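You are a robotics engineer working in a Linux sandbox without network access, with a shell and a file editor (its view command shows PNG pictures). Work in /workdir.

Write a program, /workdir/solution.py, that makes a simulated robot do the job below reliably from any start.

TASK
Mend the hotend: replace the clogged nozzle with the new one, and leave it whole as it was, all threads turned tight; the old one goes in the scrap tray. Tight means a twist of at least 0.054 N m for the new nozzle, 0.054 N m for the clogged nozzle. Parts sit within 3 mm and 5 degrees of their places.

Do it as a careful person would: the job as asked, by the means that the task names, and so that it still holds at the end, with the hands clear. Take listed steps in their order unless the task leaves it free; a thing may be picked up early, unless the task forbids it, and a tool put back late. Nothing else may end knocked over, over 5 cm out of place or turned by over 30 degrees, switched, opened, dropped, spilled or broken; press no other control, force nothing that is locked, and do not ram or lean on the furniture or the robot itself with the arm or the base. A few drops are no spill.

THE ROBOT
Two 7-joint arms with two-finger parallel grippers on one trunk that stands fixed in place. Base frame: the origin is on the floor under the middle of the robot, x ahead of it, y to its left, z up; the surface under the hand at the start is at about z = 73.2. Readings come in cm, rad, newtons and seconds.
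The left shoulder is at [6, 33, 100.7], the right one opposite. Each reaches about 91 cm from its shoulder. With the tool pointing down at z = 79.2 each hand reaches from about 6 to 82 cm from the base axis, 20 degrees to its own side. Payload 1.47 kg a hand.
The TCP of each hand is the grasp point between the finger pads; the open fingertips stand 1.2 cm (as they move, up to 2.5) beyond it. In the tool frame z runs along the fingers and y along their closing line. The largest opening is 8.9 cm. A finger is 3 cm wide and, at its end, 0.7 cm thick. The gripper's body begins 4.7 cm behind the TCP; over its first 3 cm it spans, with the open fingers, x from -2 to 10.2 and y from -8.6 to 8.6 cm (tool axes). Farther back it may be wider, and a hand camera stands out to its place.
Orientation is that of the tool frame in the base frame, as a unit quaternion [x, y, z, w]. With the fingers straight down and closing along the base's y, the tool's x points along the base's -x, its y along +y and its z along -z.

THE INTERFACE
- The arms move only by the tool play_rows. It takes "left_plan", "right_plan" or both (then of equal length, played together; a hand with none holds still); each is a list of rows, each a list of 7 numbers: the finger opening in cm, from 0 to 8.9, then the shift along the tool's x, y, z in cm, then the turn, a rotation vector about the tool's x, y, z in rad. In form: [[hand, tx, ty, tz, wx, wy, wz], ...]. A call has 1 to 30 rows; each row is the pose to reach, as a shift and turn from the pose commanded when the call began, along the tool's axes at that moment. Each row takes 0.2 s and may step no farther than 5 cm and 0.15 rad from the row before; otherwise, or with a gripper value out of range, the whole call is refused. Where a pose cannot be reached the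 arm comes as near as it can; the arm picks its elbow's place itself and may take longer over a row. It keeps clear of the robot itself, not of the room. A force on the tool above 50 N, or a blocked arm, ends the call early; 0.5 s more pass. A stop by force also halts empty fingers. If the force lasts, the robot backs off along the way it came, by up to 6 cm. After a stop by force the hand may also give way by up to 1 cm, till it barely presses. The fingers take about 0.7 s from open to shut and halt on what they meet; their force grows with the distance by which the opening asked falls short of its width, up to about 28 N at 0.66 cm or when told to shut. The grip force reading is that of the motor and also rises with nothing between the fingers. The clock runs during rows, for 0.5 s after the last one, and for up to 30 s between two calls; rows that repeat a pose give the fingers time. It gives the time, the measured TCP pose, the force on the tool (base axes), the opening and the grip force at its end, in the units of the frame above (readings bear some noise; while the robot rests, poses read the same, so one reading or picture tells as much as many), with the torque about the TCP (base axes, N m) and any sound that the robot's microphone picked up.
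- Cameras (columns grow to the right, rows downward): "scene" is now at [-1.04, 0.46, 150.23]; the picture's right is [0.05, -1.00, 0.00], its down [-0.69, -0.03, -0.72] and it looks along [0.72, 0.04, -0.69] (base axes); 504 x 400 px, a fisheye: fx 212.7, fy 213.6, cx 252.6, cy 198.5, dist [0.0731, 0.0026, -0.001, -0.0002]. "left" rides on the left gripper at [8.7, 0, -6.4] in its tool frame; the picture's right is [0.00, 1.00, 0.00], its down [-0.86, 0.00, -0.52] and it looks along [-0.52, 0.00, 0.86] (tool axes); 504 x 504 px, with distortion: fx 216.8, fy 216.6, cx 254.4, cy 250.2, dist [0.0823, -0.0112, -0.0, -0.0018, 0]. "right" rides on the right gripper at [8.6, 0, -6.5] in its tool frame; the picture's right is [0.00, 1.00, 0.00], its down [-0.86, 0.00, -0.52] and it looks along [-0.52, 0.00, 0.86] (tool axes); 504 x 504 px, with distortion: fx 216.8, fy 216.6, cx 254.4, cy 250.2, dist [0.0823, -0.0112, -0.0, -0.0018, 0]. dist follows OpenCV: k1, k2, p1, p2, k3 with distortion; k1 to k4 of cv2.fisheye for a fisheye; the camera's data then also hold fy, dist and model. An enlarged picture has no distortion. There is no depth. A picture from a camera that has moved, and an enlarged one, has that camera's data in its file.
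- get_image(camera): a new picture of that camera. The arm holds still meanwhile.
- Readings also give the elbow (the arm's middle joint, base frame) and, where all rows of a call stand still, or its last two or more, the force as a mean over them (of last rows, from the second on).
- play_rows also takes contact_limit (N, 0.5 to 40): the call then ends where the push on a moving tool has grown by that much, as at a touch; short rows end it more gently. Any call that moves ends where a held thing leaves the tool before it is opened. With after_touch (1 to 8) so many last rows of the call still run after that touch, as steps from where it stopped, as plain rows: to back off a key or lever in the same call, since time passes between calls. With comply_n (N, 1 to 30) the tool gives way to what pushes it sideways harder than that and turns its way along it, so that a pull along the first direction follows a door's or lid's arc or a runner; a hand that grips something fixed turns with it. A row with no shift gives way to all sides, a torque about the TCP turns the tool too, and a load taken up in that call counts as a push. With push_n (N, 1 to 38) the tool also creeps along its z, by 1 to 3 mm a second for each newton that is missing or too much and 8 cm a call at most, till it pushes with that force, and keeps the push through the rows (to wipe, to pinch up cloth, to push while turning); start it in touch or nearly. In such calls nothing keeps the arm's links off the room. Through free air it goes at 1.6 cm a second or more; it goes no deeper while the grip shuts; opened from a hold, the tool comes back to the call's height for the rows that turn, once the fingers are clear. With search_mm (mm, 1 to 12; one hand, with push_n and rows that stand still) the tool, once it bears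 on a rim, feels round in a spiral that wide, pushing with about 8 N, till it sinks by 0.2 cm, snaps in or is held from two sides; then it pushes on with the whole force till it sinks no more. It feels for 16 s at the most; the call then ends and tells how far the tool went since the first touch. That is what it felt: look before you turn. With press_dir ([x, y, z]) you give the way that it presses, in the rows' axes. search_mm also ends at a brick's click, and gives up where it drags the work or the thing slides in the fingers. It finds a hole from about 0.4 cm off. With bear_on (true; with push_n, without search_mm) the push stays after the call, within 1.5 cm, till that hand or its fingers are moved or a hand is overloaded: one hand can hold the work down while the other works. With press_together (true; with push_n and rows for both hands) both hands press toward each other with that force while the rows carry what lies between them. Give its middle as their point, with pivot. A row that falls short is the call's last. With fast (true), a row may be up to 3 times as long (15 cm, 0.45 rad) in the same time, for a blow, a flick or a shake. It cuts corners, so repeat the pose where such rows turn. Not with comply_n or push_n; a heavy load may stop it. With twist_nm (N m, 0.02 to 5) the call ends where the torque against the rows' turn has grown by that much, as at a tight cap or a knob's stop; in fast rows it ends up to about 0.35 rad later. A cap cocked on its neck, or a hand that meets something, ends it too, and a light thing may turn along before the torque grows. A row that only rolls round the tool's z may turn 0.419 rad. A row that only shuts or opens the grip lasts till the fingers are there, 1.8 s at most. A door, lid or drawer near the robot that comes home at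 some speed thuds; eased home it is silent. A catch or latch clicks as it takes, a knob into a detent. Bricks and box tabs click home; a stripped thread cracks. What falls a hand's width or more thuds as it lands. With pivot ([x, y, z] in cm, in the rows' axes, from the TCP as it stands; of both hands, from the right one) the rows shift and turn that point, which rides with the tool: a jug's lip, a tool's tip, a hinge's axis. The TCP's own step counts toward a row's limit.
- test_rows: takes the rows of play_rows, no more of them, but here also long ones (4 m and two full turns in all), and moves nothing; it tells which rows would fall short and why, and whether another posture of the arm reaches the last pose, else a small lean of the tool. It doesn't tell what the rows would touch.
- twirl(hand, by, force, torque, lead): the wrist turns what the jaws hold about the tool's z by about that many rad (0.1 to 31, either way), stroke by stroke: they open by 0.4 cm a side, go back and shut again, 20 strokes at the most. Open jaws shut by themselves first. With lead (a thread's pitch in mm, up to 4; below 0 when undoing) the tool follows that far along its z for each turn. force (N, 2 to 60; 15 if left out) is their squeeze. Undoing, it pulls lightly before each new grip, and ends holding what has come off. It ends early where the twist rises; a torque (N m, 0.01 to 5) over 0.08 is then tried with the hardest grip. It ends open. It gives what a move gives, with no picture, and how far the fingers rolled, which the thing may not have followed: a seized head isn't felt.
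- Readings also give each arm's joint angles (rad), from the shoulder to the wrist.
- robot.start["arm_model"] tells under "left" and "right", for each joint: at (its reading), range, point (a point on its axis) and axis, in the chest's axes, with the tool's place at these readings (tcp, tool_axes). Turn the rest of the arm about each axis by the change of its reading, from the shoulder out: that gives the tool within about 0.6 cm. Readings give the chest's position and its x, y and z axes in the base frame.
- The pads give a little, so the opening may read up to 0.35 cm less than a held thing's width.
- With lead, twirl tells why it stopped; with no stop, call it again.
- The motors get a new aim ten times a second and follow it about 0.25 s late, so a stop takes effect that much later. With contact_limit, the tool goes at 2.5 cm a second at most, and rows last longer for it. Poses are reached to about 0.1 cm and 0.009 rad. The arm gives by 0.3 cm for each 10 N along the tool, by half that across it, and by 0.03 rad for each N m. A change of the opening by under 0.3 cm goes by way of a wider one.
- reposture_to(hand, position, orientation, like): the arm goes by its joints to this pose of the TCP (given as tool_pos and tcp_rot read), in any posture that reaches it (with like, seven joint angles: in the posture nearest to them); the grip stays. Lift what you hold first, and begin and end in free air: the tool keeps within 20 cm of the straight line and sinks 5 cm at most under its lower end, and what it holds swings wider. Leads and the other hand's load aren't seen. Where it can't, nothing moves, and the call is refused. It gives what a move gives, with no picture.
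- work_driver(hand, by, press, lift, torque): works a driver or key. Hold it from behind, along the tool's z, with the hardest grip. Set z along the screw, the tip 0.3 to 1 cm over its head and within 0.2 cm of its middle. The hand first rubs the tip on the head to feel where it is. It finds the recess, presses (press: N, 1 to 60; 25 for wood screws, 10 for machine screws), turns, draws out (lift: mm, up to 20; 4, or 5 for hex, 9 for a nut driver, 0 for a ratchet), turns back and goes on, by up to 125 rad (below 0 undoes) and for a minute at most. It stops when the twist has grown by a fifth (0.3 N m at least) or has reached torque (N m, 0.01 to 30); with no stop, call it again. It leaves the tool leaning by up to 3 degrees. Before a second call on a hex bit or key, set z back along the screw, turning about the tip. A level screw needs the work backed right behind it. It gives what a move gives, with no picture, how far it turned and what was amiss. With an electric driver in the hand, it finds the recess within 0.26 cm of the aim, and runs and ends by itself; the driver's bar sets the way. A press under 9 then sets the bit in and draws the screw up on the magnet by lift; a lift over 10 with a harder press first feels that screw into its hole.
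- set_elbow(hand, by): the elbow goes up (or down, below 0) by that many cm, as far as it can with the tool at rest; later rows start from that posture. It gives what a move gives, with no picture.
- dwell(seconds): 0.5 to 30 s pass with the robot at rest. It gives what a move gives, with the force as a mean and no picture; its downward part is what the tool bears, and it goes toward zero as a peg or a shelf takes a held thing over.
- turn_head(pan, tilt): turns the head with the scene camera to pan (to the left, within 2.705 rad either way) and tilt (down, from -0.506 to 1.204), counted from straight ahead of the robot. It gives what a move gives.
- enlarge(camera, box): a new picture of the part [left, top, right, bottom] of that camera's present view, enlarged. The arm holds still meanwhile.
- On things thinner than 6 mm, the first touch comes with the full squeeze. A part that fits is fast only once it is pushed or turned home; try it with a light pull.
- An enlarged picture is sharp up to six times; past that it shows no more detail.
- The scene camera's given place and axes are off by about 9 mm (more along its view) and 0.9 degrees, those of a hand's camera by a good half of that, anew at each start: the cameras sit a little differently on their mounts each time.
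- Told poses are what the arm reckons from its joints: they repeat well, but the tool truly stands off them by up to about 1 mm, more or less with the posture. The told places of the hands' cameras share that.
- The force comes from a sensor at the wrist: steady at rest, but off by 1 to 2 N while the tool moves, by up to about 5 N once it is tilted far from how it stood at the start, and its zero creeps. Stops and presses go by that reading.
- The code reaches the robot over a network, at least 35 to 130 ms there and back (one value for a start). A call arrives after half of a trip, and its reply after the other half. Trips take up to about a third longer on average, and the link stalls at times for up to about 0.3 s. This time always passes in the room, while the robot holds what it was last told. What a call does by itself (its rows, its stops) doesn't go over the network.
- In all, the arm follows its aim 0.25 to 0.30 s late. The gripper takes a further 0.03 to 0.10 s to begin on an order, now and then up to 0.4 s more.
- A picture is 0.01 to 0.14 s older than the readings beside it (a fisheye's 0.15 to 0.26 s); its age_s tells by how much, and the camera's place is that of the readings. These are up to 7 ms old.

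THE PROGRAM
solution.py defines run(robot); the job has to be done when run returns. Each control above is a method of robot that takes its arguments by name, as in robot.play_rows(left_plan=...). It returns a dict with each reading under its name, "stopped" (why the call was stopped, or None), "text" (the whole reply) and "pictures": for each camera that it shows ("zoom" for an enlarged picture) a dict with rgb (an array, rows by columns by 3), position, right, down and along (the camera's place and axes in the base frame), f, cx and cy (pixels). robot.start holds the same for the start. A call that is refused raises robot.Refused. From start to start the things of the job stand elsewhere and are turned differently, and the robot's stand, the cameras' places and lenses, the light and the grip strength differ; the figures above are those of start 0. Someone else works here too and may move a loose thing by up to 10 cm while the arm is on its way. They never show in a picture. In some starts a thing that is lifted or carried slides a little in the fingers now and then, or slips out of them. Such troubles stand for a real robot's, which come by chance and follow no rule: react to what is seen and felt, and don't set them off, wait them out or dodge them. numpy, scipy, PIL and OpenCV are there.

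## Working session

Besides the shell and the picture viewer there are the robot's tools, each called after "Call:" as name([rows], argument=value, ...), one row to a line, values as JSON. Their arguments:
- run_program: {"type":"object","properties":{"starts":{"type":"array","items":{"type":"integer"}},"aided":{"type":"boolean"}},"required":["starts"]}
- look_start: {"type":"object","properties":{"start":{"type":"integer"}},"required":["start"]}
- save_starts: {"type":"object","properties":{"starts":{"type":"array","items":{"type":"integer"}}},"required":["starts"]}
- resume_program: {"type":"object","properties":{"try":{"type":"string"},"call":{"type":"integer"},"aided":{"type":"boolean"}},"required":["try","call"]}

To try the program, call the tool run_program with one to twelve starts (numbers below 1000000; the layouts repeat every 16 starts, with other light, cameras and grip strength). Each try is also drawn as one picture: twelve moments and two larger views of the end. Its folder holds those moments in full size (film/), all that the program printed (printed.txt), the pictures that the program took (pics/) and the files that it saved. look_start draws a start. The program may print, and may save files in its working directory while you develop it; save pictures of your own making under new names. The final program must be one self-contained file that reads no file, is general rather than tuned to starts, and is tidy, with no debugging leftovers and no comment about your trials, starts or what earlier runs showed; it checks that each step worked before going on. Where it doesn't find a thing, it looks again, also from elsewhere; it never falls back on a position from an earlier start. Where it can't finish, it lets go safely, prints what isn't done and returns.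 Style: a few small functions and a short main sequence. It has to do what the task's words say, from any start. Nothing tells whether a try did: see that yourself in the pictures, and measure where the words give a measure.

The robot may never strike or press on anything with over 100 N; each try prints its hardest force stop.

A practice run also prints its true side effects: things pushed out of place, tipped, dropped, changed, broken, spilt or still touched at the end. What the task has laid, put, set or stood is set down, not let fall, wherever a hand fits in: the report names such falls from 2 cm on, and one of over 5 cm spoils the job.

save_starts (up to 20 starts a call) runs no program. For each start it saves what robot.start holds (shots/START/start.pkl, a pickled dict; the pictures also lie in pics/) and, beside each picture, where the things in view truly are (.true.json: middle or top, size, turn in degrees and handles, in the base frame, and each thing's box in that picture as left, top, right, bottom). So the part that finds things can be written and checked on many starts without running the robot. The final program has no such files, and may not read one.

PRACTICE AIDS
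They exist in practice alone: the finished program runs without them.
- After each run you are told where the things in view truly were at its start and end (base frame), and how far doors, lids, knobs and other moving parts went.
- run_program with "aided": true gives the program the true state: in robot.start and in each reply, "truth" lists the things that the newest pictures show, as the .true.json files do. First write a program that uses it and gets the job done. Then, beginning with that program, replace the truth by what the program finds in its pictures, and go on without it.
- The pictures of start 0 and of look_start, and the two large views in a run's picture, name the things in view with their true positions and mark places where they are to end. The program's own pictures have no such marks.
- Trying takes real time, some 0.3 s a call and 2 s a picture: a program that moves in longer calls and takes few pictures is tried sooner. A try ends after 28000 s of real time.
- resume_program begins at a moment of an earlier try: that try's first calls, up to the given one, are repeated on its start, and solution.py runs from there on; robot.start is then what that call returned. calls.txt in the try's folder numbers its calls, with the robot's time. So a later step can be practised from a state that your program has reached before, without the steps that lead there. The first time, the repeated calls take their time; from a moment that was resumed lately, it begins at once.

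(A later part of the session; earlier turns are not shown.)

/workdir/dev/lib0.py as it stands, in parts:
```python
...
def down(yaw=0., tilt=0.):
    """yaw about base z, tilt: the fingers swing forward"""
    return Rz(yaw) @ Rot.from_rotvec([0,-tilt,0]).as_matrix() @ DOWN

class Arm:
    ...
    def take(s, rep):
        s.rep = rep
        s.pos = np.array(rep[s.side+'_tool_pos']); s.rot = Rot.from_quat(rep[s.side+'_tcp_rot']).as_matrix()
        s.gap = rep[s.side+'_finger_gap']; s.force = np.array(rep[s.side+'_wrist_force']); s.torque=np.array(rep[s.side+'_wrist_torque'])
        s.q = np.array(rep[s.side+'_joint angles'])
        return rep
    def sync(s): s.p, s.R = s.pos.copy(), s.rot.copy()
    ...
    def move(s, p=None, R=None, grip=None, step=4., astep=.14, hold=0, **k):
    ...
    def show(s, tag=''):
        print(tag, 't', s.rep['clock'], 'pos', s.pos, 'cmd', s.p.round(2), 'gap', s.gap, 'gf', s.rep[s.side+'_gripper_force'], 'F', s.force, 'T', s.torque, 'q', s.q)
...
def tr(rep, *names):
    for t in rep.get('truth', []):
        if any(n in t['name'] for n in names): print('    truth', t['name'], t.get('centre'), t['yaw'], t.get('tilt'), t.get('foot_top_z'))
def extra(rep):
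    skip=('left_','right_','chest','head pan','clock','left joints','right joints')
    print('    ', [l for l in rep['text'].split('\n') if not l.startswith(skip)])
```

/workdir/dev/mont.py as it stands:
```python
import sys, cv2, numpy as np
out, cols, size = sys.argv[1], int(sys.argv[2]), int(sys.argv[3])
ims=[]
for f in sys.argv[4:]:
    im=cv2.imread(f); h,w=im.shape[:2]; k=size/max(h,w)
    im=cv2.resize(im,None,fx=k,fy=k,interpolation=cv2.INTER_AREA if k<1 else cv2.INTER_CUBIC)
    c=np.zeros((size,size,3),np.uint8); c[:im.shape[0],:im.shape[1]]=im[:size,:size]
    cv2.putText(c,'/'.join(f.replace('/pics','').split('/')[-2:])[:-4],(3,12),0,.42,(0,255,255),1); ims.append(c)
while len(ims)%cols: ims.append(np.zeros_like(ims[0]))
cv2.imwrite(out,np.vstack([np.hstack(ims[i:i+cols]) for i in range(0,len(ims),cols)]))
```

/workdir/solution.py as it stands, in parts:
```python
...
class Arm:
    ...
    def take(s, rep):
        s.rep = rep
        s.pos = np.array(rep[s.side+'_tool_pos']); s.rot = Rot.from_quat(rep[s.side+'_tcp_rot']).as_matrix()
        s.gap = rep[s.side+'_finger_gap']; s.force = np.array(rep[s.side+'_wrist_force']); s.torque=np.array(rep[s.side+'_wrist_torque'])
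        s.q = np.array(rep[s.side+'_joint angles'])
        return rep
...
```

```bash
cd /workdir; grep -v -e stopped -e 'truth clogged' runs/007_start1/printed.txt | sed 's/ q \[.*//' | head -42; python3 dev/mont.py /tmp/a.png 4 400 $(ls runs/007_start1/pics/*.png | tail -n +4)
```

```text
touch 0 t 7.1 pos [45.95 12.04 75.64] cmd [45.95 12.04 75.64] gap 0.0 gf 22.5 F [-0.2  0.   0.7] T [ 0.   -0.02  0.  ]
    t 8.2 pos [45.95 12.03 75.64] cmd [45.95 12.04 75.64] gap 0.0 gf 22.6 F [-0.1 -0.1  0.5] T [ 0.02 -0.02  0.01]
touch 1.4 t 11.6 pos [46.01 12.05 75.73] cmd [46.01 12.05 75.73] gap 1.41 gf 0.0 F [ 0.  -0.1  0.4] T [-0.02  0.    0.01]
    t 12.7 pos [46.   11.94 75.73] cmd [46.01 12.05 75.73] gap 1.41 gf 0.0 F [-0.1 -0.3  0.4] T [0.03 0.01 0.01]
touch 2.2 t 16.1 pos [46.   11.96 75.74] cmd [46.   11.96 75.74] gap 2.2 gf 0.0 F [-0.4  0.1  0.4] T [-0.03 -0.05  0.  ]
    t 17.1 pos [46.   11.97 75.74] cmd [46.   11.96 75.74] gap 2.2 gf 0.1 F [-0.1 -0.2  0.2] T [ 0.02 -0.03  0.  ]
touch 3.2 t 20.6 pos [46.   12.02 75.67] cmd [46.   12.02 75.67] gap 3.19 gf 0.0 F [-0.3 -0.1  0.5] T [ 0.01 -0.04  0.  ]
    t 21.7 pos [46.   12.02 75.67] cmd [46.   12.02 75.67] gap 3.19 gf 0.1 F [-0.2  0.1  0.4] T [-0.02 -0.03  0.  ]
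touch 5 t 25.4 pos [46.01 11.87 75.48] cmd [46.01 11.87 75.48] gap 5.02 gf 0.6 F [-0.1  0.   0.8] T [ 0.   -0.02  0.  ]
    t 26.5 pos [46.04 12.   75.48] cmd [46.01 11.87 75.48] gap 5.02 gf 0.0 F [-0.2 -0.2  0.4] T [ 0.03 -0.04  0.01]
touch 6.6 t 30.6 pos [46.02 12.17 75.16] cmd [46.02 12.17 75.16] gap 6.61 gf 0.7 F [-0.1 -0.2  0.5] T [ 0.02 -0.01  0.  ]
    t 31.7 pos [46.01 12.16 75.17] cmd [46.02 12.17 75.16] gap 6.61 gf 0.0 F [-0.1 -0.2  0.2] T [ 0.02 -0.01  0.01]
touch 8.9 t 37.0 pos [45.98 11.91 74.42] cmd [45.98 11.91 74.42] gap 8.89 gf 0.3 F [ 0.2 -0.4  0.4] T [0.05 0.02 0.01]
    t 38.0 pos [45.98 11.91 74.42] cmd [45.98 11.91 74.42] gap 8.89 gf 0.0 F [ 0.  -0.2  0.3] T [0.03 0.   0.01]
at duct t 42.6 pos [59.    2.54 82.61] cmd [59.   2.5 82.6] gap 8.89 gf 0.0 F [-0.1 -0.3 -0.1] T [ 0.04 -0.03  0.01]
    truth heater cover [59.0, 2.5, 81.0] -180.0 0 [79.8, 82.3]
    truth fan duct [59.0, 2.5, 80.8] -180.0 0 [78.8, 82.7]
gripped t 45.1 pos [59.01  2.53 82.64] cmd [59.   2.5 82.6] gap 6.61 gf 22.5 F [-0.3 -0.4  0.2] T [ 0.04 -0.04  0.01]
    truth heater cover [59.0, 2.5, 81.0] -180.0 0 [79.8, 82.3]
    truth fan duct [59.0, 2.5, 80.8] -180.0 0 [78.8, 82.7]
lift 0.1 t 47.0 pos [59.01  2.53 82.64] cmd [59.   2.5 82.7] gap 6.61 gf 21.9 F [ 1.  -1.  -2.9] T [ 0.   -0.09  0.01]
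lift 0.2 t 48.1 pos [59.01  2.53 82.64] cmd [59.   2.5 82.8] gap 6.61 gf 22.1 F [ 1.1 -1.1 -5.8] T [ 0.01 -0.08  0.01]
lift 0.4 t 49.1 pos [59.07  2.5  83.19] cmd [59.   2.5 83. ] gap 6.61 gf 22.2 F [-0.8 -0.5  1.5] T [ 0.09  0.01 -0.01]
lift 0.7 t 51.0 pos [59.02  2.52 83.27] cmd [59.   2.5 83.3] gap 6.61 gf 22.0 F [ 0.  -0.3 -0.1] T [ 0.04 -0.01  0.  ]
lift 1 t 52.0 pos [59.02  2.52 83.6 ] cmd [59.   2.5 83.6] gap 6.61 gf 21.9 F [-0.1 -0.2 -0.2] T [ 0.03 -0.01 -0.01]
lift 1.5 t 53.3 pos [59.03  2.5  84.12] cmd [59.   2.5 84.1] gap 6.61 gf 21.9 F [ 0.  -0.1 -0.1] T [ 0.01 -0.01  0.  ]
lift 2.5 t 54.7 pos [58.98  2.54 85.12] cmd [59.   2.5 85.1] gap 6.61 gf 22.7 F [ 0.  -0.2 -0.1] T [0.02 0.   0.  ]
lift 5 t 56.8 pos [59.11  2.51 87.62] cmd [59.   2.5 87.6] gap 6.61 gf 21.9 F [-0.2 -0.4  0.1] T [ 0.05 -0.04  0.01]
    truth heater cover [59.0, 2.5, 81.0] -180.0 0 [79.8, 82.3]
    truth fan duct [59.1, 2.5, 85.7] -180.0 0 [83.8, 87.7]
     []
down t 61.7 pos [46.   11.97 77.01] cmd [46.   11.97 77.01] gap 6.61 gf 22.1 F [-0.1 -0.2  0.3] T [ 0.03 -0.04  0.  ]
    truth heater cover [59.0, 2.5, 81.0] -180.0 0 [79.8, 82.3]
    truth fan duct [46.0, 11.9, 75.1] 180.0 0 [73.2, 77.1]
    truth heater cover [59.0, 2.5, 81.0] -180.0 0 [79.8, 82.3]
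    truth fan duct [46.0, 11.9, 75.1] 180.0 0 [73.2, 77.1]
    truth heater cover [59.0, 2.5, 81.0] -180.0 0 [79.8, 82.3]
    truth fan duct [46.0, 11.9, 75.1] 180.0 0 [73.2, 77.1]
    truth heater cover [59.0, 2.5, 81.0] -180.0 0 [79.8, 82.3]
    truth fan duct [46.0, 11.9, 75.1] 180.0 0 [73.2, 77.1]
gripped t 70.4 pos [59.02  2.54 83.2 ] cmd [59.   2.5 83.2] gap 2.24 gf 13.8 F [-0.3 -0.2  0.2] T [ 0.02 -0.03  0.01]
    truth heater cover [59.0, 2.5, 81.0] 180.0 0 [79.8, 82.3]
```

View /tmp/a.png

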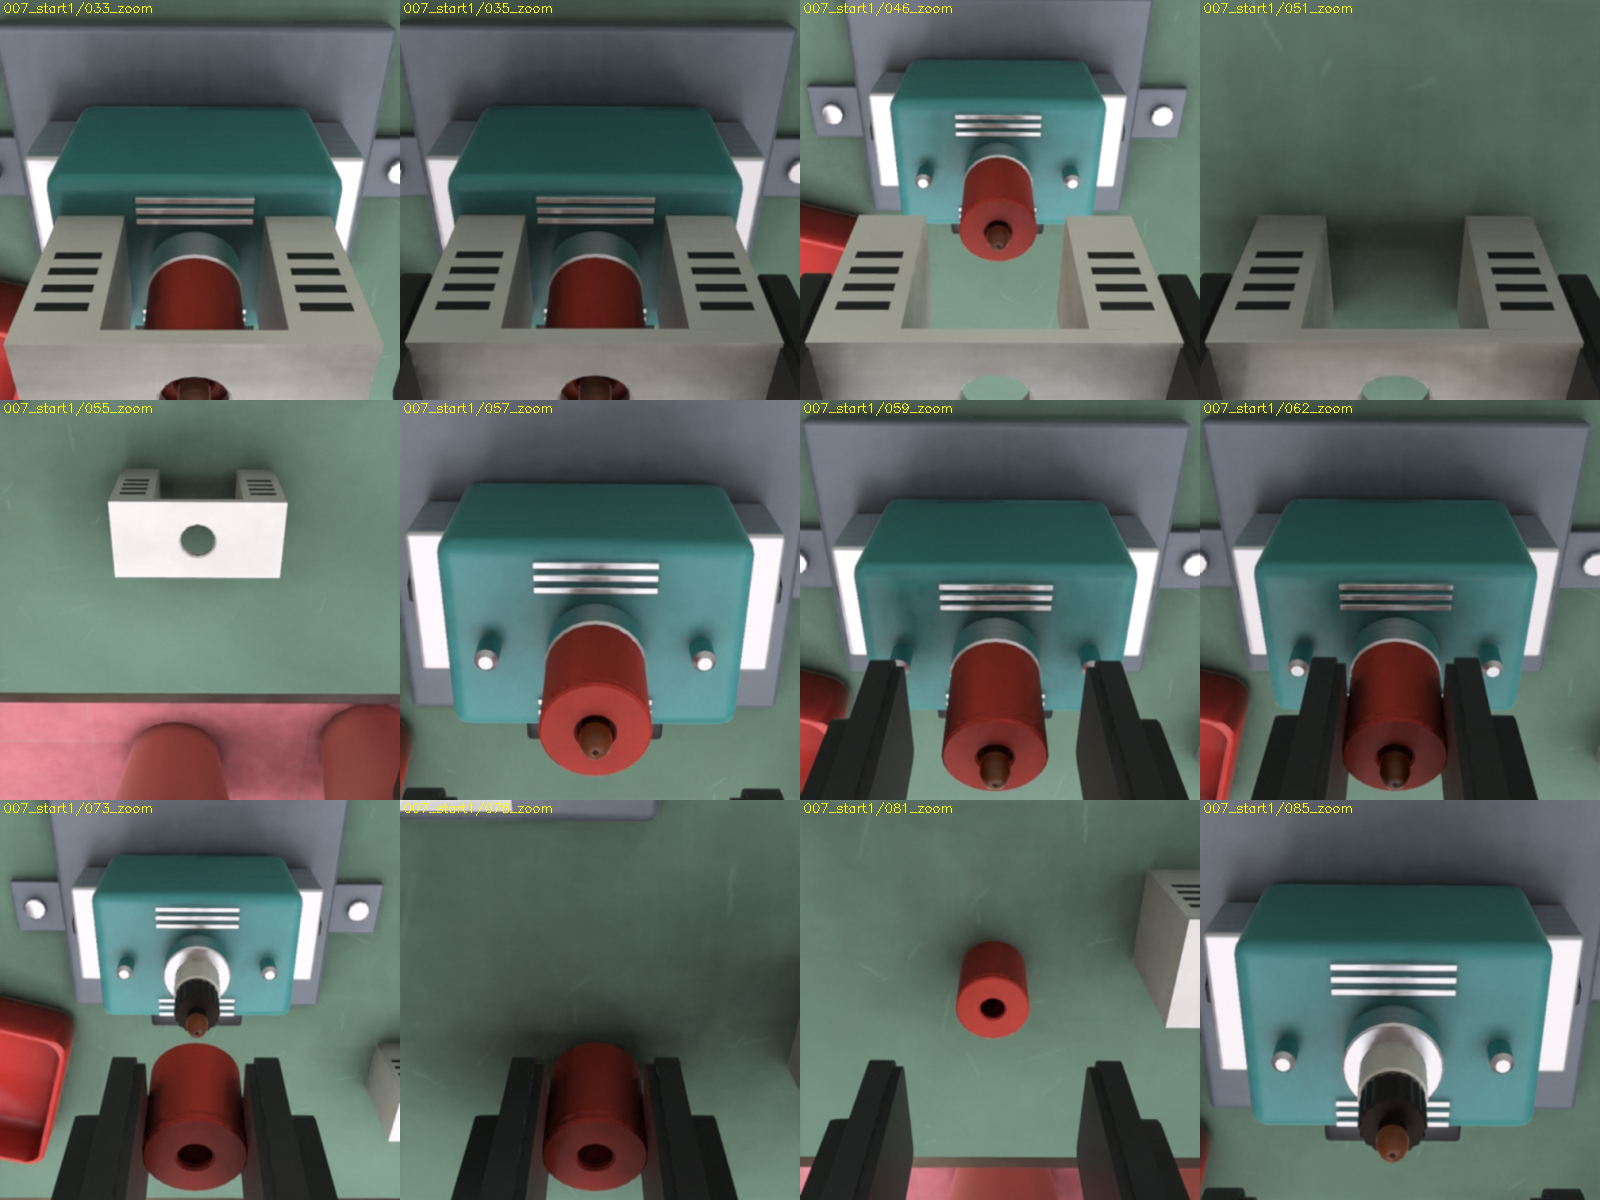

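```bash
cd /workdir; cat > dev/m.py <<'E'
def run(robot):
    L = Arm(robot,'left')
    def pic(box=(194,220,314,340)):
        r=robot.enlarge(camera='left', box=list(box)); tr(r,'nozzle')
    L.move([59,2.5,83.6],down(np.pi/2),grip=3,hold=2); pic()
    for i in range(4):
        r=L.take(robot.twirl(hand='left',by=-25,force=30,lead=-1)); L.sync(); L.show('tw'); extra(r); pic()
        if L.gap<1.5: break
    L.grip=0.7
    L.move(L.p+[0,0,1]); L.show(); pic()
    L.move(L.p+[0,0,3]); L.show(); pic()
    L.move([59,2.5,88],down(np.pi/2)); pic()
    L.move([71,11,88]); L.move([71,11,79]); L.move([71,11,76],contact_limit=2,step=.15); L.show('tray'); pic()
    L.move(grip=3,hold=3); L.move([71,11,88]); pic()
    L.move([59,2.5,86.5],hold=1); pic((214,190,294,270))
    L.move([59,2.5,88]); L.move([47.6,-9,88], down(np.pi)); L.move([47.6,-9,80],hold=1); pic((214,190,294,290));
    L.move([47.6,-9,77.4],hold=1); pic()
    L.move(grip=.7,hold=4); L.show(); pic()
    L.move([47.6,-9,88]); L.move([59,2.5,88],down(np.pi/2)); L.move([59,2.5,85.6],hold=1); pic()
E
cat dev/lib0.py dev/m.py > solution.py
```

```text
(no output)
```

Call:
resume_program(try="007_start1", call=69, aided=true)

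```text
start 1: the program ran to its end; ended at 203 s after 33 calls; force stops 2, the hardest at 62 N; side effects: ph clogged was dropped, not set down; picture: runs/008_start1/film.png
truly, at the start (base frame, cm): new nozzle middle [47.6, -9.0, 74.9], turned -52.0 degrees; heater cover middle [59.0, 2.5, 81.0], turned -180.0 degrees; fan duct middle [59.0, 2.5, 80.8], turned -180.0 degrees; clogged nozzle middle [59.0, 2.5, 81.2], turned 180.0 degrees; scrap top [72.0, 11.0, 73.6], turned 163.0 degrees; hotend leaflet middle [62.6, -28.7, 86.5], turned 171.0 degrees; scrap tray middle [72.0, 11.0, 74.6], turned 163.0 degrees
truly, at the end (base frame, cm): new nozzle middle [47.6, -9.0, 74.9], turned -52.0 degrees; heater cover middle [54.1, 13.9, 74.4], turned -180.0 degrees; fan duct middle [46.0, 11.9, 75.1], turned 180.0 degrees; clogged nozzle middle [72.8, 1.9, 73.9], turned -95.0 degrees; scrap top [72.0, 11.0, 73.6], turned 163.0 degrees; scrap tray middle [72.0, 11.0, 74.6], turned 163.0 degrees; hotend leaflet middle [62.6, -28.7, 86.5], turned 171.0 degrees; terminal plug middle [98.2, 1.7, 75.0], turned 180.0 degrees; flat fuse middle [101.0, 6.7, 75.0], turned -90.0 degrees
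.7]
    truth clogged nozzle [59.0, 2.5, 82.0] -121.0 1 [80.3, 83.8]
 t 180.5 pos [58.97  2.53 85.46] cmd [58.97  2.53 85.51] gap 1.41 gf 17.1 F [0.  0.1 0. ] T [-0.03  0.    0.01] q [ 0.986  0.66  -0.597  1.569  0.414  1.025  2.878]
    truth new nozzle [47.6, -9.0, 74.9] -52.0 0 [73.2, 76.7]
    truth clogged nozzle [59.0, 2.5, 83.0] -121.0 1 [81.2, 84.8]
 t 181.5 pos [59.02  2.53 88.48] cmd [58.97  2.53 88.51] gap 1.41 gf 17.8 F [ 0.2  0.  -0.2] T [0.   0.02 0.  ] q [ 0.99   0.623 -0.613  1.534  0.387  1.091  2.896]
    truth new nozzle [47.6, -9.0, 74.9] -52.0 0 [73.2, 76.7]
    truth clogged nozzle [59.0, 2.5, 86.1] -121.0 1 [84.3, 87.8]
    truth new nozzle [47.6, -9.0, 74.9] -52.0 0 [73.2, 76.7]
    truth clogged nozzle [58.9, 2.3, 85.9] -89.0 1 [84.1, 87.6]
stopped: stopped in row 3 (left hand): the force on the tool passed its limit at 50 N (the readings are from after the stop); the commanded pose is now the measured one
stopped: stopped in row 2 (left hand): the force on the tool changed by as much as was asked; the commanded pose now lies on the row's line, as far along as the tool got
tray t 186.5 pos [59.55  2.31 83.57] cmd [59.55  2.31 83.57] gap 1.37 gf 15.9 F [0.4 0.6 1.6] T [0.02 0.02 0.  ] q [ 1.361  1.59  -1.782  1.485  1.62   1.754  3.051]
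    truth new nozzle [47.6, -9.0, 74.9] -52.0 0 [73.2, 76.7]
    truth clogged nozzle [59.6, 2.3, 82.8] -90.0 13 [80.9, 84.6]
    truth new nozzle [47.6, -9.0, 74.9] -52.0 0 [73.2, 76.7]
    truth clogged nozzle [72.8, 1.9, 73.9] -95.0 90 [73.2, 74.6]
    truth new nozzle [47.6, -9.0, 74.9] -52.0 0 [73.2, 76.7]
    truth clogged nozzle [72.8, 1.9, 73.9] -95.0 90 [73.2, 74.6]
    truth new nozzle [47.6, -9.0, 74.9] -52.0 0 [73.2, 76.7]
    truth clogged nozzle [72.8, 1.9, 73.9] -95.0 90 [73.2, 74.6]
stopped: stopped in row 2 (left hand): the force on the tool passed its limit at 62 N (the readings are from after the stop); the commanded pose is now the measured one
    truth new nozzle [47.6, -9.0, 74.9] -52.0 0 [73.2, 76.7]
    truth clogged nozzle [72.8, 1.9, 73.9] -95.0 90 [73.2, 74.6]
 t 199.9 pos [59.21  2.53 81.36] cmd [59.18  2.39 81.35] gap 2.28 gf 27.8 F [-2.   3.9  5.6] T [-0.03  0.19 -0.1 ] q [ 1.381  1.632 -1.765  1.513  1.646  1.735  3.061]
    truth new nozzle [47.6, -9.0, 74.9] -52.0 0 [73.2, 76.7]
    truth clogged nozzle [72.8, 1.9, 73.9] -95.0 90 [73.2, 74.6]
    truth new nozzle [47.6, -9.0, 74.9] -52.0 0 [73.2, 76.7]
    truth clogged nozzle [72.8, 1.9, 73.9] -95.0 90 [73.2, 74.6]
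```

```bash
cd /workdir; grep -v -e 'truth new' runs/008_start1/printed.txt | cut -c1-330 | head -14; head -8 runs/008_start1/calls.txt;  tail -n 34 runs/008_start1/calls.txt | head -10
```

```text
    truth clogged nozzle [59.0, 2.5, 81.2] 180.0 0 [79.4, 82.9]
tw t 161.3 pos [58.98  2.56 83.88] cmd [58.98  2.56 83.88] gap 2.17 gf 0.0 F [-0.2  0.1  0.3] T [-0.01 -0.02  0.  ] q [ 1.044  0.716 -0.679  1.573  0.504  1.023  3.004]
     ['fingers rolled: -16.93', 'strokes: 6']
    truth clogged nozzle [59.0, 2.5, 81.4] 69.0 0 [79.7, 83.2]
tw t 179.0 pos [58.97  2.53 84.51] cmd [58.97  2.53 84.51] gap 1.41 gf 28.1 F [ 0.2 -0.1 -0.1] T [0.04 0.01 0.  ] q [ 0.983  0.672 -0.592  1.576  0.422  1.005  2.873]
     ['fingers rolled: -2.967', 'strokes: 2', 'stopped: it has come off its thread and is still held']
    truth clogged nozzle [59.0, 2.5, 82.0] -121.0 1 [80.3, 83.8]
 t 180.5 pos [58.97  2.53 85.46] cmd [58.97  2.53 85.51] gap 1.41 gf 17.1 F [0.  0.1 0. ] T [-0.03  0.    0.01] q [ 0.986  0.66  -0.597  1.569  0.414  1.025  2.878]
    truth clogged nozzle [59.0, 2.5, 83.0] -121.0 1 [81.2, 84.8]
 t 181.5 pos [59.02  2.53 88.48] cmd [58.97  2.53 88.51] gap 1.41 gf 17.8 F [ 0.2  0.  -0.2] T [0.   0.02 0.  ] q [ 0.99   0.623 -0.613  1.534  0.387  1.091  2.896]
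    truth clogged nozzle [59.0, 2.5, 86.1] -121.0 1 [84.3, 87.8]
    truth clogged nozzle [58.9, 2.3, 85.9] -89.0 1 [84.1, 87.6]
stopped: stopped in row 3 (left hand): the force on the tool passed its limit at 50 N (the readings are from after the stop); the commanded pose is now the measured one
stopped: stopped in row 2 (left hand): the force on the tool changed by as much as was asked; the commanded pose now lies on the row's line, as far along as the tool got
1 3.1 s play_rows
2 5.2 s play_rows
3 7.1 s play_rows
4 8.2 s dwell
5 9.8 s play_rows
6 11.6 s play_rows
7 12.7 s dwell
8 14.3 s play_rows
69 94.2 s enlarge
70 95.7 s play_rows
71 95.8 s enlarge
72 161.3 s twirl
73 161.4 s enlarge
74 179.0 s twirl
75 179.0 s enlarge
76 180.5 s play_rows
77 180.5 s enlarge
78 181.5 s play_rows
```

```bash
cd /workdir; cat > /tmp/k.py <<'E'
import pickle, numpy as np
from scipy.spatial.transform import Rotation as Rot
np.set_printoptions(suppress=True, precision=3, linewidth=200)
exec(open('dev/lib0.py').read())
d=pickle.load(open('shots/1/start.pkl','rb')); m=d['arm_model']['left']
C=np.array(d['chest position'])
def fk(q,m=m):
    R=np.eye(3); t=np.zeros(3); P=[];A=[]
    for a,p,dq in zip(np.array(m['axis']),np.array(m['point']),q-np.array(m['at'])):
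        P.append(R@p+t+C);A.append(R@a)
        r=Rot.from_rotvec(a*dq).as_matrix(); t=t+R@(p-r@p); R=R@r
    return R@np.array(m['tcp'])+t+C, R@np.array(m['tool_axes']).T, np.array(P), np.array(A)
def follow(q,p,R,W=np.ones(7)):
    p0,R0,_,_=fk(q); w=Rot.from_matrix(R0.T@R).as_rotvec()
    for s in list(np.linspace(0,1,40))+[1,1]:
        pc,Rc,P,A=fk(q); J=np.vstack([np.cross(A,pc-P).T/30,A.T])
        e=np.r_[(p0+s*(p-p0)-pc)/30,Rot.from_matrix(R0@Rot.from_rotvec(w*s).as_matrix()@Rc.T).as_rotvec()]
        q=q+W*(J.T@np.linalg.solve((J*W)@J.T+1e-6*np.eye(6),e))
    return q
q=np.array(m['at'])
print(fk(np.array([ 1.232,0.831,-1.023,1.487,0.728,1.239,-1.459]))[:3])
q=follow(q,np.array([59,2.5,95]),down(.3)); print(q)
for y in (0,90,180,270,180,90):
    q=follow(q,fk(q)[0],down(np.radians(y))); q=follow(q,np.array([59,2.5,88]),down(np.radians(y))); print(y,q,fk(q)[2][3])
for s in ('left','right'):
    mm=d['arm_model'][s]; print(fk(np.zeros(7),mm))
E
python3 /tmp/k.py
```

```text
(array([59.036,  2.583, 88.018]), array([[-0.001, -1.   , -0.001],
       [-1.   ,  0.001,  0.002],
       [-0.002,  0.001, -1.   ]]), array([[  6.01 ,  33.   , 100.71 ],
       [  6.01 ,  33.   , 100.71 ],
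       [ 13.205,  12.597, 120.465],
       [ 18.042,  12.347, 118.445],
       [ 51.507,   3.374, 112.703],
       [ 51.507,   3.374, 112.703],
       [ 59.045,   2.546, 102.998]]))
[ 1.108  0.652 -0.841  1.393  0.487  1.311 -2.596]
0 [ 1.081  0.693 -0.755  1.509  0.503  1.14  -2.912] [ 19.375  15.579 120.803]
90 [ 1.23   0.825 -1.015  1.49   0.723  1.233 -1.455] [ 18.034  12.439 118.557]
180 [ 1.317  0.977 -1.23   1.47   0.928  1.35   0.026] [ 17.146   9.798 115.659]
270 [ 1.355  1.115 -1.393  1.455  1.094  1.464  1.538] [ 16.772   8.019 112.791]
180 [ 1.317  0.978 -1.231  1.47   0.929  1.35   0.026] [ 17.142   9.783 115.64 ]
90 [ 1.231  0.827 -1.017  1.49   0.725  1.234 -1.456] [ 18.021  12.407 118.528]
(array([ -4.103,  33.011, 188.932]), array([[-1.,  0., -0.],
       [-0., -1.,  0.],
       [-0.,  0.,  1.]]), array([[  6.01 ,  33.   , 100.71 ],
       [  6.01 ,  33.   , 100.71 ],
       [  6.004,  33.005, 130.007],
       [ 11.252,  33.003, 130.007],
       [  3.495,  33.   , 164.258],
       [  3.495,  33.   , 164.258],
       [ -4.103,  33.005, 173.952]]), array([[ 0.,  0., -1.],
       [-0.,  1.,  0.],
       [ 0., -0., -1.],
       [ 0.,  1.,  0.],
       [ 0.,  0., -1.],
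       [ 0.,  1., -0.],
       [ 0., -0., -1.]]))
(array([ -4.101, -32.995, 188.935]), array([[-1., -0., -0.],
       [ 0., -1., -0.],
       [-0., -0.,  1.]]), array([[  6.01 , -33.   , 100.71 ],
       [  6.01 , -33.   , 100.71 ],
       [  6.013, -32.998, 130.006],
       [ 11.263, -32.999, 130.005],
       [  3.507, -33.002, 164.256],
       [  3.507, -33.002, 164.256],
       [ -4.095, -32.998, 173.955]]), array([[ 0.,  0.,  1.],
       [-0.,  1.,  0.],
       [ 0.,  0.,  1.],
       [-0.,  1.,  0.],
       [-0.,  0.,  1.],
       [ 0.,  1.,  0.],
       [-0., -0.,  1.]]))
```

```bash
cd /workdir; cat > dev/a_motion.py <<'E'
import cv2
import numpy as np
from scipy.spatial.transform import Rotation

X, Y, Z = np.eye(3)
OPEN = 8.9


class Trouble(Exception):
    """A step did not work."""


def turn(vector):
    return cv2.Rodrigues(np.asarray(vector, float))[0]


def turn_of(rot):
    return Rotation.from_matrix(rot).as_rotvec()


def unit(vector):
    return vector / np.linalg.norm(vector, axis=-1, keepdims=True)


def swing(a, b):
    """The least turn that takes direction a to direction b."""
    axis = np.cross(a, b)
    size = np.linalg.norm(axis)
    return axis / max(size, 1e-9) * np.arctan2(size, a @ b)


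def pose(pos, rot=np.eye(3)):
    frame = np.eye(4)
    frame[:3, :3], frame[:3, 3] = rot, pos
    return frame


def apply(frame, points):
    return np.asarray(points) @ frame[:3, :3].T + frame[:3, 3]


def shifted(frame, by):
    return pose(frame[:3, 3] + by, frame[:3, :3])


def heading(frame):
    return np.arctan2(frame[1, 0], frame[0, 0])


def pointing(yaw, tilt=0.0):
    """Fingers down, the camera looking toward yaw; a tilt above 0 lowers the camera."""
    return turn(Z * yaw) @ turn(Y * (np.pi - tilt))


def fingertip(gap):
    """How far the fingertips stand beyond the TCP."""
    return np.interp(gap, [0, 1.4, 2.2, 3.2, 5, 6.6, 8.9], [2.45, 2.5, 2.5, 2.45, 2.25, 1.93, 1.2])


class Arm:
    def __init__(self, robot, side):
        self.robot, self.side = robot, side
        self.model = {k: np.array(v) for k, v in robot.start["arm_model"][side].items()}
        self.chest = pose(robot.start["chest position"], np.array(robot.start["chest axes"]).T)
        self.shoulder = apply(self.chest, self.model["point"][0])
        self.read(robot.start)
        self.opening = min(self.gap, OPEN)

    def read(self, reply):
        self.reply = reply
        rot = Rotation.from_quat(reply[self.side + "_tcp_rot"]).as_matrix()
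        self.tool = pose(reply[self.side + "_tool_pos"], rot)
        self.joints = np.array(reply[self.side + "_joint angles"])
        self.force = np.array(reply[self.side + "_wrist_force"])
        self.gap = reply[self.side + "_finger_gap"]
        return reply

    def chain(self, joints):
        """The tool's frame and each joint's point and axis."""
        frame, points, axes = self.chest, [], []
        for point, axis, by in zip(self.model["point"], self.model["axis"], joints - self.model["at"]):
            points.append(apply(frame, point))
            axes.append(frame[:3, :3] @ axis)
            rot = turn(unit(axis) * by)
            frame = frame @ pose(point - rot @ point, rot)
        return frame @ pose(self.model["tcp"], self.model["tool_axes"].T), np.array(points), np.array(axes)

    def posture(self, goal):
        """Joint angles for a tool frame, with the elbow up, or None."""
        joints = np.array([0, 0.4, 0, 1.5, 0, 1.1, 0])
        freedom = np.array([1, 1, 0.02, 1, 1, 1, 0])
        for _ in range(60):
            tool, points, axes = self.chain(joints)
            tip, along = tool[:3, 3], tool[:3, 2]
            error = np.r_[(goal[:3, 3] - tip) / 30, swing(along, goal[:3, 2])]
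            size = np.linalg.norm(error)
            if size < 1e-3:
                break
            slope = np.hstack([np.cross(axes, tip - points) / 30, axes - np.outer(axes @ along, along)]).T
            step = freedom * (slope.T @ np.linalg.solve(slope * freedom @ slope.T + 1e-3 * np.eye(6), error))
            joints = joints + step * min(1, 0.2 / np.abs(step).max())
        joints[6] = turn_of(goal[:3, :3] @ tool[:3, :3].T) @ axes[6]
        low, high = self.model["range"].T
        return joints if size < 1e-3 and np.all((joints > low + 0.1) & (joints < high - 0.1)) else None

    def travel(self, goal):
        """Go through free air by the joints."""
        joints = self.posture(goal)
        if joints is None:
            raise Trouble("a place is out of reach")
        return self.read(self.robot.reposture_to(
            hand=self.side, position=goal[:3, 3].tolist(), like=joints.tolist(),
            orientation=Rotation.from_matrix(goal[:3, :3]).as_quat().tolist()))

    def play(self, rows, **options):
        rows = [[float(self.opening), *map(float, row)] for row in rows]
        return self.read(self.robot.play_rows(**{self.side + "_plan": rows}, **options))

    def move(self, goal, step=2.0, **options):
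        """Go along a straight line; tells whether something stopped the move."""
        way = np.linalg.inv(self.tool) @ goal
        way = np.r_[way[:3, 3], turn_of(way[:3, :3])]
        count = int(np.clip(np.ceil(max(np.linalg.norm(way[:3]) / step, np.linalg.norm(way[3:]) / 0.12)), 1, 30))
        return bool(self.play([way * (i + 1) / count for i in range(count)], **options)["stopped"])

    def grip(self, opening):
        self.opening = opening
        self.play(np.zeros((3, 6)))
E
cat > dev/z_dev.py <<'E'

np.set_printoptions(suppress=True, precision=3, linewidth=200)
import pickle
def tr(rep, *names):
    for t in rep.get('truth', []):
        if any(n in t['name'] for n in names): print('    truth', t['name'], t.get('centre'), t['yaw'], t.get('tilt'), t.get('foot_top_z'))
def extra(rep):
    skip=('left_','right_','chest','head pan','clock','left joints','right joints')
    print('    ', [l for l in rep['text'].split('\n') if not l.startswith(skip)])
def show(a, tag=''):
    r=a.reply; s=a.side
    print(tag, 't', r['clock'], a.tool[:3,3], 'gap', a.gap, 'gf', r[s+'_gripper_force'], 'F', a.force, 'T', r[s+'_wrist_torque'], 'q7', a.joints[6])
def at(p, yaw=90, tilt=0): return pose(p, pointing(np.radians(yaw), np.radians(tilt)))
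def snap(a, box=None, tag='', names=()):
    r=a.robot.enlarge(camera=a.side, box=list(box)) if box else a.robot.get_image(camera=a.side)
    a.read(r); tr(r,*names)
    pickle.dump(dict(pic=list(r['pictures'].values())[0], tool=a.tool, gap=a.gap, q=a.joints, truth=r.get('truth')), open(f'snap_{tag}.pkl','wb'))
E
cat > dev/m.py <<'E'
def run(robot):
    print('arm_model' in robot.start)
    L = Arm(robot,'left'); R=Arm(robot,'right')
    R.travel(at([32,-28,113],-60)); show(R,'park'); print(R.joints, R.reply['right_elbow']); extra(R.reply)
    B=(194,220,314,340)
    for i,(yaw,tilt,z) in enumerate([(0,0,86.5),(90,0,86.5),(180,0,86.5),(270,0,86.5),(270,25,88),(90,25,88)]):
        g=at([59,2.5,z],yaw,tilt); L.travel(g); show(L,'go'); print(turn_of(g[:3,:3].T@L.tool[:3,:3]), L.joints, L.posture(g))
        snap(L,(204,190,304,290) if not tilt else (194,170,314,290),f'old{i}')
    L.travel(at([59,2.5,88])); L.grip(3); show(L,'grip')
    L.move(at([59,2.5,83.6]))
    for i in range(4):
        r=L.read(robot.twirl(hand='left',by=-25,force=30,lead=-1)); show(L,'tw'); extra(r)
        if L.gap<1.5: break
    L.opening=.7
    L.move(shifted(L.tool,4*Z)); L.travel(at([71,11,88])); show(L); extra(L.reply)
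    L.move(at([71,11,78.5])); L.move(at([71,11,76]),step=.15,contact_limit=2); show(L,'tray'); snap(L,B,'tray',['clogged'])
    L.grip(3); L.move(at([71,11,88])); snap(L,None,'tray2',['clogged'])
    for i,(yaw,tilt,z) in enumerate([(0,0,85),(90,0,85),(180,0,85),(270,0,85),(90,25,87)]):
        L.travel(at([59,2.5,z],yaw,tilt)); snap(L,(204,190,304,290),f'post{i}')
    L.travel(at([47.6,-9,90],120))
    for i,(yaw,tilt,z) in enumerate([(120,0,80),(210,0,80),(300,0,80),(300,25,80.5)]):
        L.travel(at([47.6,-9,z],yaw,tilt)); snap(L,(204,195,304,295),f'new{i}')
    L.travel(at([47.6,-9,82],270)); L.move(at([47.6,-9,77.4],270)); snap(L,B,'new4')
    L.grip(.7); show(L,'gripped'); snap(L,B,'new5',['new'])
    L.move(at([47.6,-9,88],270)); L.travel(at([59,2.5,88],90)); L.move(at([59,2.5,85.6])); snap(L,B,'new6',['new'])
E
cat dev/a_motion.py dev/z_dev.py dev/m.py > solution.py
```

```text
(no output)
```

Call:
resume_program(try="007_start1", call=69, aided=true)

```text
start 1: the program crashed; ended at 99 s after 3 calls; force stops 0; side effects: none; picture: runs/009_start1/film.png
truly, at the start (base frame, cm): new nozzle middle [47.6, -9.0, 74.9], turned -52.0 degrees; heater cover middle [59.0, 2.5, 81.0], turned -180.0 degrees; fan duct middle [59.0, 2.5, 80.8], turned -180.0 degrees; clogged nozzle middle [59.0, 2.5, 81.2], turned 180.0 degrees; scrap top [72.0, 11.0, 73.6], turned 163.0 degrees; hotend leaflet middle [62.6, -28.7, 86.5], turned 171.0 degrees; scrap tray middle [72.0, 11.0, 74.6], turned 163.0 degrees
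truly, at the end (base frame, cm): new nozzle middle [47.6, -9.0, 74.9], turned -52.0 degrees; heater cover middle [54.1, 13.9, 74.4], turned -180.0 degrees; fan duct middle [46.0, 11.9, 75.1], turned 180.0 degrees; clogged nozzle middle [59.0, 2.5, 81.2], turned 180.0 degrees; scrap top [72.0, 11.0, 73.6], turned 163.0 degrees; scrap tray middle [72.0, 11.0, 74.6], turned 163.0 degrees; hotend leaflet middle [62.6, -28.7, 86.5], turned 171.0 degrees; terminal plug middle [98.2, 1.7, 75.0], turned 180.0 degrees; flat fuse middle [101.0, 6.7, 75.0], turned -90.0 degrees
True
park t 96.4 [ 35.8  -20.56 110.39] gap 8.89 gf 0.0 F [-0.1 -0.4 -0.4] T [0.05, -0.03, 0.0] q7 -2.279
[ 0.408 -0.513 -0.01   2.126 -0.002  1.532 -2.279] [-3.0, -36.91, 128.81]
     ['the right forearm leant on something, up to 43 N', 'hardest press of base, trunk or arm so far: 37 N', 'stops so far: 1', 'stopped (right hand): the arm was blocked; the commanded pose is now the measured one']
go t 98.7 [59.    2.51 86.51] gap 3.95 gf 0.1 F [-0.1  0.1 -0.1] T [-0.02, -0.03, 0.0] q7 -2.604
[ 0.004 -0.002 -0.002] [ 0.489  0.571  0.042  1.552 -0.024  1.016 -2.604] [ 0.515  0.572  0.009  1.549 -0.006  1.02  -2.616]
Traceback (most recent call last):
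  File "solution.py", line 153, in run
    snap(L,(204,190,304,290) if not tilt else (194,170,314,290),f'old{i}')
    ~~~~^^^^^^^^^^^^^^^^^^^^^^^^^^^^^^^^^^^^^^^^^^^^^^^^^^^^^^^^^^^^^^^^^^
  File "solution.py", line 144, in snap
    a.read(r); tr(r,*names)
    ~~~~~~^^^
  File "solution.py", line 71, in read
    rot = Rotation.from_quat(reply[self.side + "_tcp_rot"]).as_matrix()
                             ~~~~~^^^^^^^^^^^^^^^^^^^^^^^^
KeyError: 'left_tcp_rot'
```

```bash
cd /workdir; cat > /tmp/k.py <<'E'
import pickle, numpy as np, types
exec(open('dev/a_motion.py').read()); np.set_printoptions(suppress=True, precision=2, linewidth=200)
def follow(a,q,goal):
    p0=a.chain(q)[0]; out=[]
    for s in np.linspace(0,1,30):
        T,P,A=a.chain(q); pc=T[:3,3]; J=np.vstack([np.cross(A,pc-P).T/30,A.T])
        e=np.r_[(p0[:3,3]+s*(goal-p0[:3,3])-pc)/30,turn_of(p0[:3,:3]@T[:3,:3].T)]
        q=q+J.T@np.linalg.solve(J@J.T+1e-6*np.eye(6),e)
        sg=np.sign(a.shoulder[1]); out.append([sg*(P[3]+sg*12*A[3])[1], sg*(P[1]+sg*12*A[1])[1], P[3][0]])
    return np.array(out),q
for s in range(16):
    d=pickle.load(open(f'shots/{s}/start.pkl','rb'))
    a=Arm(types.SimpleNamespace(start=d),'left' if s in (2,3) else 'right'); sg=np.sign(a.shoulder[1])
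    o,q=follow(a,a.joints,np.array([44,sg*22,128]))
    print(s,o[0],o.max(0),o[-1],q)
E
python3 /tmp/k.py
sed -i 's/    a.read(r); tr(r,\*names)/    tr(r,*names)/' dev/z_dev.py
sed -i "s/R.travel(at(\[32,-28,113\],-60))/R.move(pose([44,-22,128],R.tool[:3,:3]))/" dev/m.py
cat dev/a_motion.py dev/z_dev.py dev/m.py > solution.py
```

```text
0 [51.58 34.54  8.87] [51.7  34.59 10.68] [44.59 33.8  10.68] [ 1.49 -0.03 -1.17  1.1  -0.03  2.04 -2.84]
1 [47.31 42.15  1.65] [47.32 42.82 10.13] [43.47 42.82 10.13] [ 0.6  -0.01 -0.32  1.1  -0.    2.05 -2.86]
2 [45.39 42.28  3.23] [45.68 43.09 10.24] [43.36 43.09 10.24] [ 0.56 -0.01 -0.28  1.1  -0.    2.05 -2.86]
3 [40.91 43.58  9.4 ] [43.43 44.17 10.38] [43.19 44.17 10.38] [ 0.37 -0.01 -0.08  1.1  -0.    2.05 -2.86]
4 [47.56 43.28 -0.9 ] [47.56 43.7  10.16] [43.35 43.7  10.16] [ 0.46 -0.   -0.18  1.09 -0.    2.05 -2.86]
5 [45.36 39.97  7.37] [46.53 40.62 10.3 ] [43.59 40.62 10.3 ] [ 0.87 -0.01 -0.58  1.1  -0.01  2.05 -2.86]
6 [46.82 38.93  7.24] [47.83 39.46 10.29] [43.77 39.46 10.29] [ 0.99 -0.01 -0.69  1.1  -0.01  2.05 -2.85]
7 [47.02 39.68  6.47] [47.28 40.24 10.38] [43.58 40.24 10.38] [ 0.91 -0.01 -0.62  1.1  -0.01  2.05 -2.86]
8 [51.07 34.53  8.93] [51.2  34.59 10.69] [44.45 33.96 10.69] [ 1.47 -0.02 -1.16  1.1  -0.02  2.05 -2.84]
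9 [47.74 43.6  -2.  ] [47.74 43.94 10.08] [43.37 43.94 10.08] [ 0.42 -0.   -0.13  1.1  -0.    2.05 -2.86]
10 [44.16 41.24  7.56] [45.7  41.89 10.29] [43.5  41.89 10.29] [ 0.73 -0.01 -0.44  1.1  -0.    2.05 -2.86]
11 [44.7  40.28  7.63] [46.07 40.99 10.41] [43.47 40.99 10.41] [ 0.83 -0.   -0.55  1.09 -0.    2.05 -2.86]
12 [47.91 42.81  2.48] [47.91 42.98 10.29] [43.45 42.98 10.29] [ 0.58 -0.01 -0.3   1.1  -0.    2.05 -2.86]
13 [47.51 42.78  0.43] [47.51 43.31 10.2 ] [43.4  43.31 10.2 ] [ 0.53 -0.01 -0.25  1.1  -0.    2.05 -2.86]
14 [47.32 42.17  1.63] [47.32 42.84 10.17] [43.44 42.84 10.17] [ 0.6  -0.01 -0.31  1.1  -0.01  2.05 -2.86]
15 [47.57 42.78  2.8 ] [47.57 42.98 10.28] [43.42 42.98 10.28] [ 0.58 -0.01 -0.3   1.1  -0.    2.05 -2.86]
```

Call:
resume_program(try="007_start1", call=69, aided=true)

```text
start 1: the program ran to its end; ended at 250 s after 54 calls; force stops 0; side effects: ph nozzle is still touched; picture: runs/010_start1/film.png
truly, at the start (base frame, cm): new nozzle middle [47.6, -9.0, 74.9], turned -52.0 degrees; heater cover middle [59.0, 2.5, 81.0], turned -180.0 degrees; fan duct middle [59.0, 2.5, 80.8], turned -180.0 degrees; clogged nozzle middle [59.0, 2.5, 81.2], turned 180.0 degrees; scrap top [72.0, 11.0, 73.6], turned 163.0 degrees; hotend leaflet middle [62.6, -28.7, 86.5], turned 171.0 degrees; scrap tray middle [72.0, 11.0, 74.6], turned 163.0 degrees
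truly, at the end (base frame, cm): new nozzle middle [59.0, 2.4, 83.1], turned 128.0 degrees; heater cover middle [54.1, 13.9, 74.4], turned -180.0 degrees; fan duct middle [46.0, 11.9, 75.1], turned 180.0 degrees; clogged nozzle middle [71.0, 10.8, 75.3], turned -1.0 degrees; scrap top [72.0, 11.0, 73.6], turned 163.0 degrees; scrap tray middle [72.0, 11.0, 74.6], turned 163.0 degrees; hotend leaflet middle [62.6, -28.7, 86.5], turned 171.0 degrees; terminal plug middle [98.2, 1.7, 75.0], turned 180.0 degrees
True
park t 97.3 [ 43.98 -22.02 127.98] gap 8.89 gf 0.0 F [-0.2  0.  -0.1] T [0.0, -0.04, 0.0] q7 -2.859
[ 0.592 -0.007 -0.307  1.1   -0.002  2.047 -2.859] [10.91, -31.59, 130.0]
     []
go t 99.6 [59.03  2.52 86.52] gap 3.95 gf 0.1 F [0.1 0.2 0.2] T [-0.03, 0.0, 0.0] q7 -2.606
[-0.002 -0.002  0.006] [ 0.487  0.574  0.045  1.546 -0.031  1.021 -2.606] [ 0.515  0.572  0.009  1.549 -0.006  1.02  -2.616]
go t 102.3 [59.02  2.49 86.51] gap 3.95 gf 0.0 F [-0.1 -0.1  0.4] T [0.02, -0.03, 0.01] q7 -1.038
[-0.     0.    -0.003] [ 0.508  0.574  0.019  1.545 -0.012  1.023 -1.038] [ 0.515  0.572  0.009  1.549 -0.006  1.02  -1.045]
go t 105.0 [59.01  2.48 86.48] gap 3.95 gf 0.1 F [-0.1  0.1  0.2] T [-0.04, -0.03, 0.0] q7 0.525
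[-0.     0.    -0.002] [ 0.518  0.574  0.005  1.546 -0.002  1.021  0.525] [ 0.515  0.572  0.009  1.549 -0.006  1.02   0.526]
go t 107.6 [59.03  2.48 86.49] gap 3.95 gf 0.1 F [ 0.  -0.1  0.1] T [0.0, 0.0, 0.01] q7 2.089
[-0.003  0.    -0.   ] [ 0.534  0.572 -0.016  1.548  0.009  1.019  2.089] [ 0.515  0.572  0.009  1.549 -0.006  1.02   2.096]
go t 109.2 [59.01  2.49 88.05] gap 3.95 gf 0.0 F [-0.2 -0.5 -0.3] T [0.04, -0.04, 0.02] q7 1.623
[ 0.002  0.    -0.002] [0.398 0.456 0.014 1.763 0.55  0.822 1.623] [0.401 0.453 0.011 1.768 0.553 0.818 1.619]
go t 112.8 [59.04  2.46 87.95] gap 3.95 gf 0.0 F [-0.5  0.3  0.1] T [-0.06, -0.07, -0.03] q7 -0.833
[0.002 0.002 0.001] [ 0.635  0.813  0.033  1.11  -0.363  1.503 -0.833] [ 0.651  0.811  0.006  1.114 -0.347  1.499 -0.84 ]
grip t 115.7 [58.98  2.53 87.98] gap 2.96 gf 0.1 F [ 0.  -0.1  0.4] T [0.01, -0.02, 0.0] q7 -1.054
tw t 182.2 [58.97  2.58 83.96] gap 2.17 gf 0.0 F [-0.1  0.   0.1] T [-0.01, -0.01, 0.0] q7 2.918
     ['fingers rolled: -16.755', 'strokes: 6']
tw t 199.5 [59.08  2.52 84.48] gap 1.41 gf 28.0 F [ 0.1 -0.3  0. ] T [0.03, 0.01, 0.01] q7 2.936
     ['fingers rolled: -3.142', 'strokes: 2', 'stopped: it has come off its thread and is still held']
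 t 206.2 [71.02 11.03 87.99] gap 1.41 gf 17.7 F [-0.2  0.   0.1] T [0.0, -0.03, 0.0] q7 -1.227
     []
tray t 209.9 [71.05 10.95 77.87] gap 1.41 gf 17.3 F [-0.2  0.   0.6] T [0.02, -0.01, -0.01] q7 -1.225
    truth clogged nozzle [71.0, 10.8, 75.3] -1.0 1 [73.6, 77.1]
    truth clogged nozzle [71.0, 10.8, 75.3] -1.0 0 [73.6, 77.1]
gripped t 242.2 [47.55 -8.95 77.43] gap 1.41 gf 18.4 F [0.1 0.2 0.1] T [-0.03, -0.01, 0.01] q7 2.356
    truth new nozzle [47.5, -9.0, 74.9] -52.0 0 [73.2, 76.7]
    truth new nozzle [59.0, 2.4, 83.1] 128.0 1 [81.4, 84.9]
```

```bash
cd /workdir; ls runs/010_start1 | tr '\n' ' '; cat > dev/snapm.py <<'E'
import sys, pickle, cv2, numpy as np
out, cols, size = sys.argv[1], int(sys.argv[2]), int(sys.argv[3]); ims=[]
for f in sys.argv[4:]:
    im=pickle.load(open(f,'rb'))['pic']['rgb'][:,:,::-1].copy(); im=cv2.resize(im,(size,size),interpolation=cv2.INTER_AREA)
    cv2.putText(im,f.split('/')[-1][5:-4],(3,12),0,.45,(0,255,255),1); ims.append(im)
while len(ims)%cols: ims.append(ims[0]*0)
cv2.imwrite(out,np.vstack([np.hstack(ims[i:i+cols]) for i in range(0,len(ims),cols)]))
E
python3 dev/snapm.py /tmp/a.png 3 504 runs/010_start1/snap_{old5,post1,post4,new0,new3,new4,new5,new6,tray}.pkl
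```

```text
calls.txt film film.png pics printed.txt snap_new0.pkl snap_new1.pkl snap_new2.pkl snap_new3.pkl snap_new4.pkl snap_new5.pkl snap_new6.pkl snap_old0.pkl snap_old1.pkl snap_old2.pkl snap_old3.pkl snap_old4.pkl snap_old5.pkl snap_post0.pkl snap_post1.pkl snap_post2.pkl snap_post3.pkl snap_post4.pkl snap_tray.pkl snap_tray2.pkl solution.py 
```

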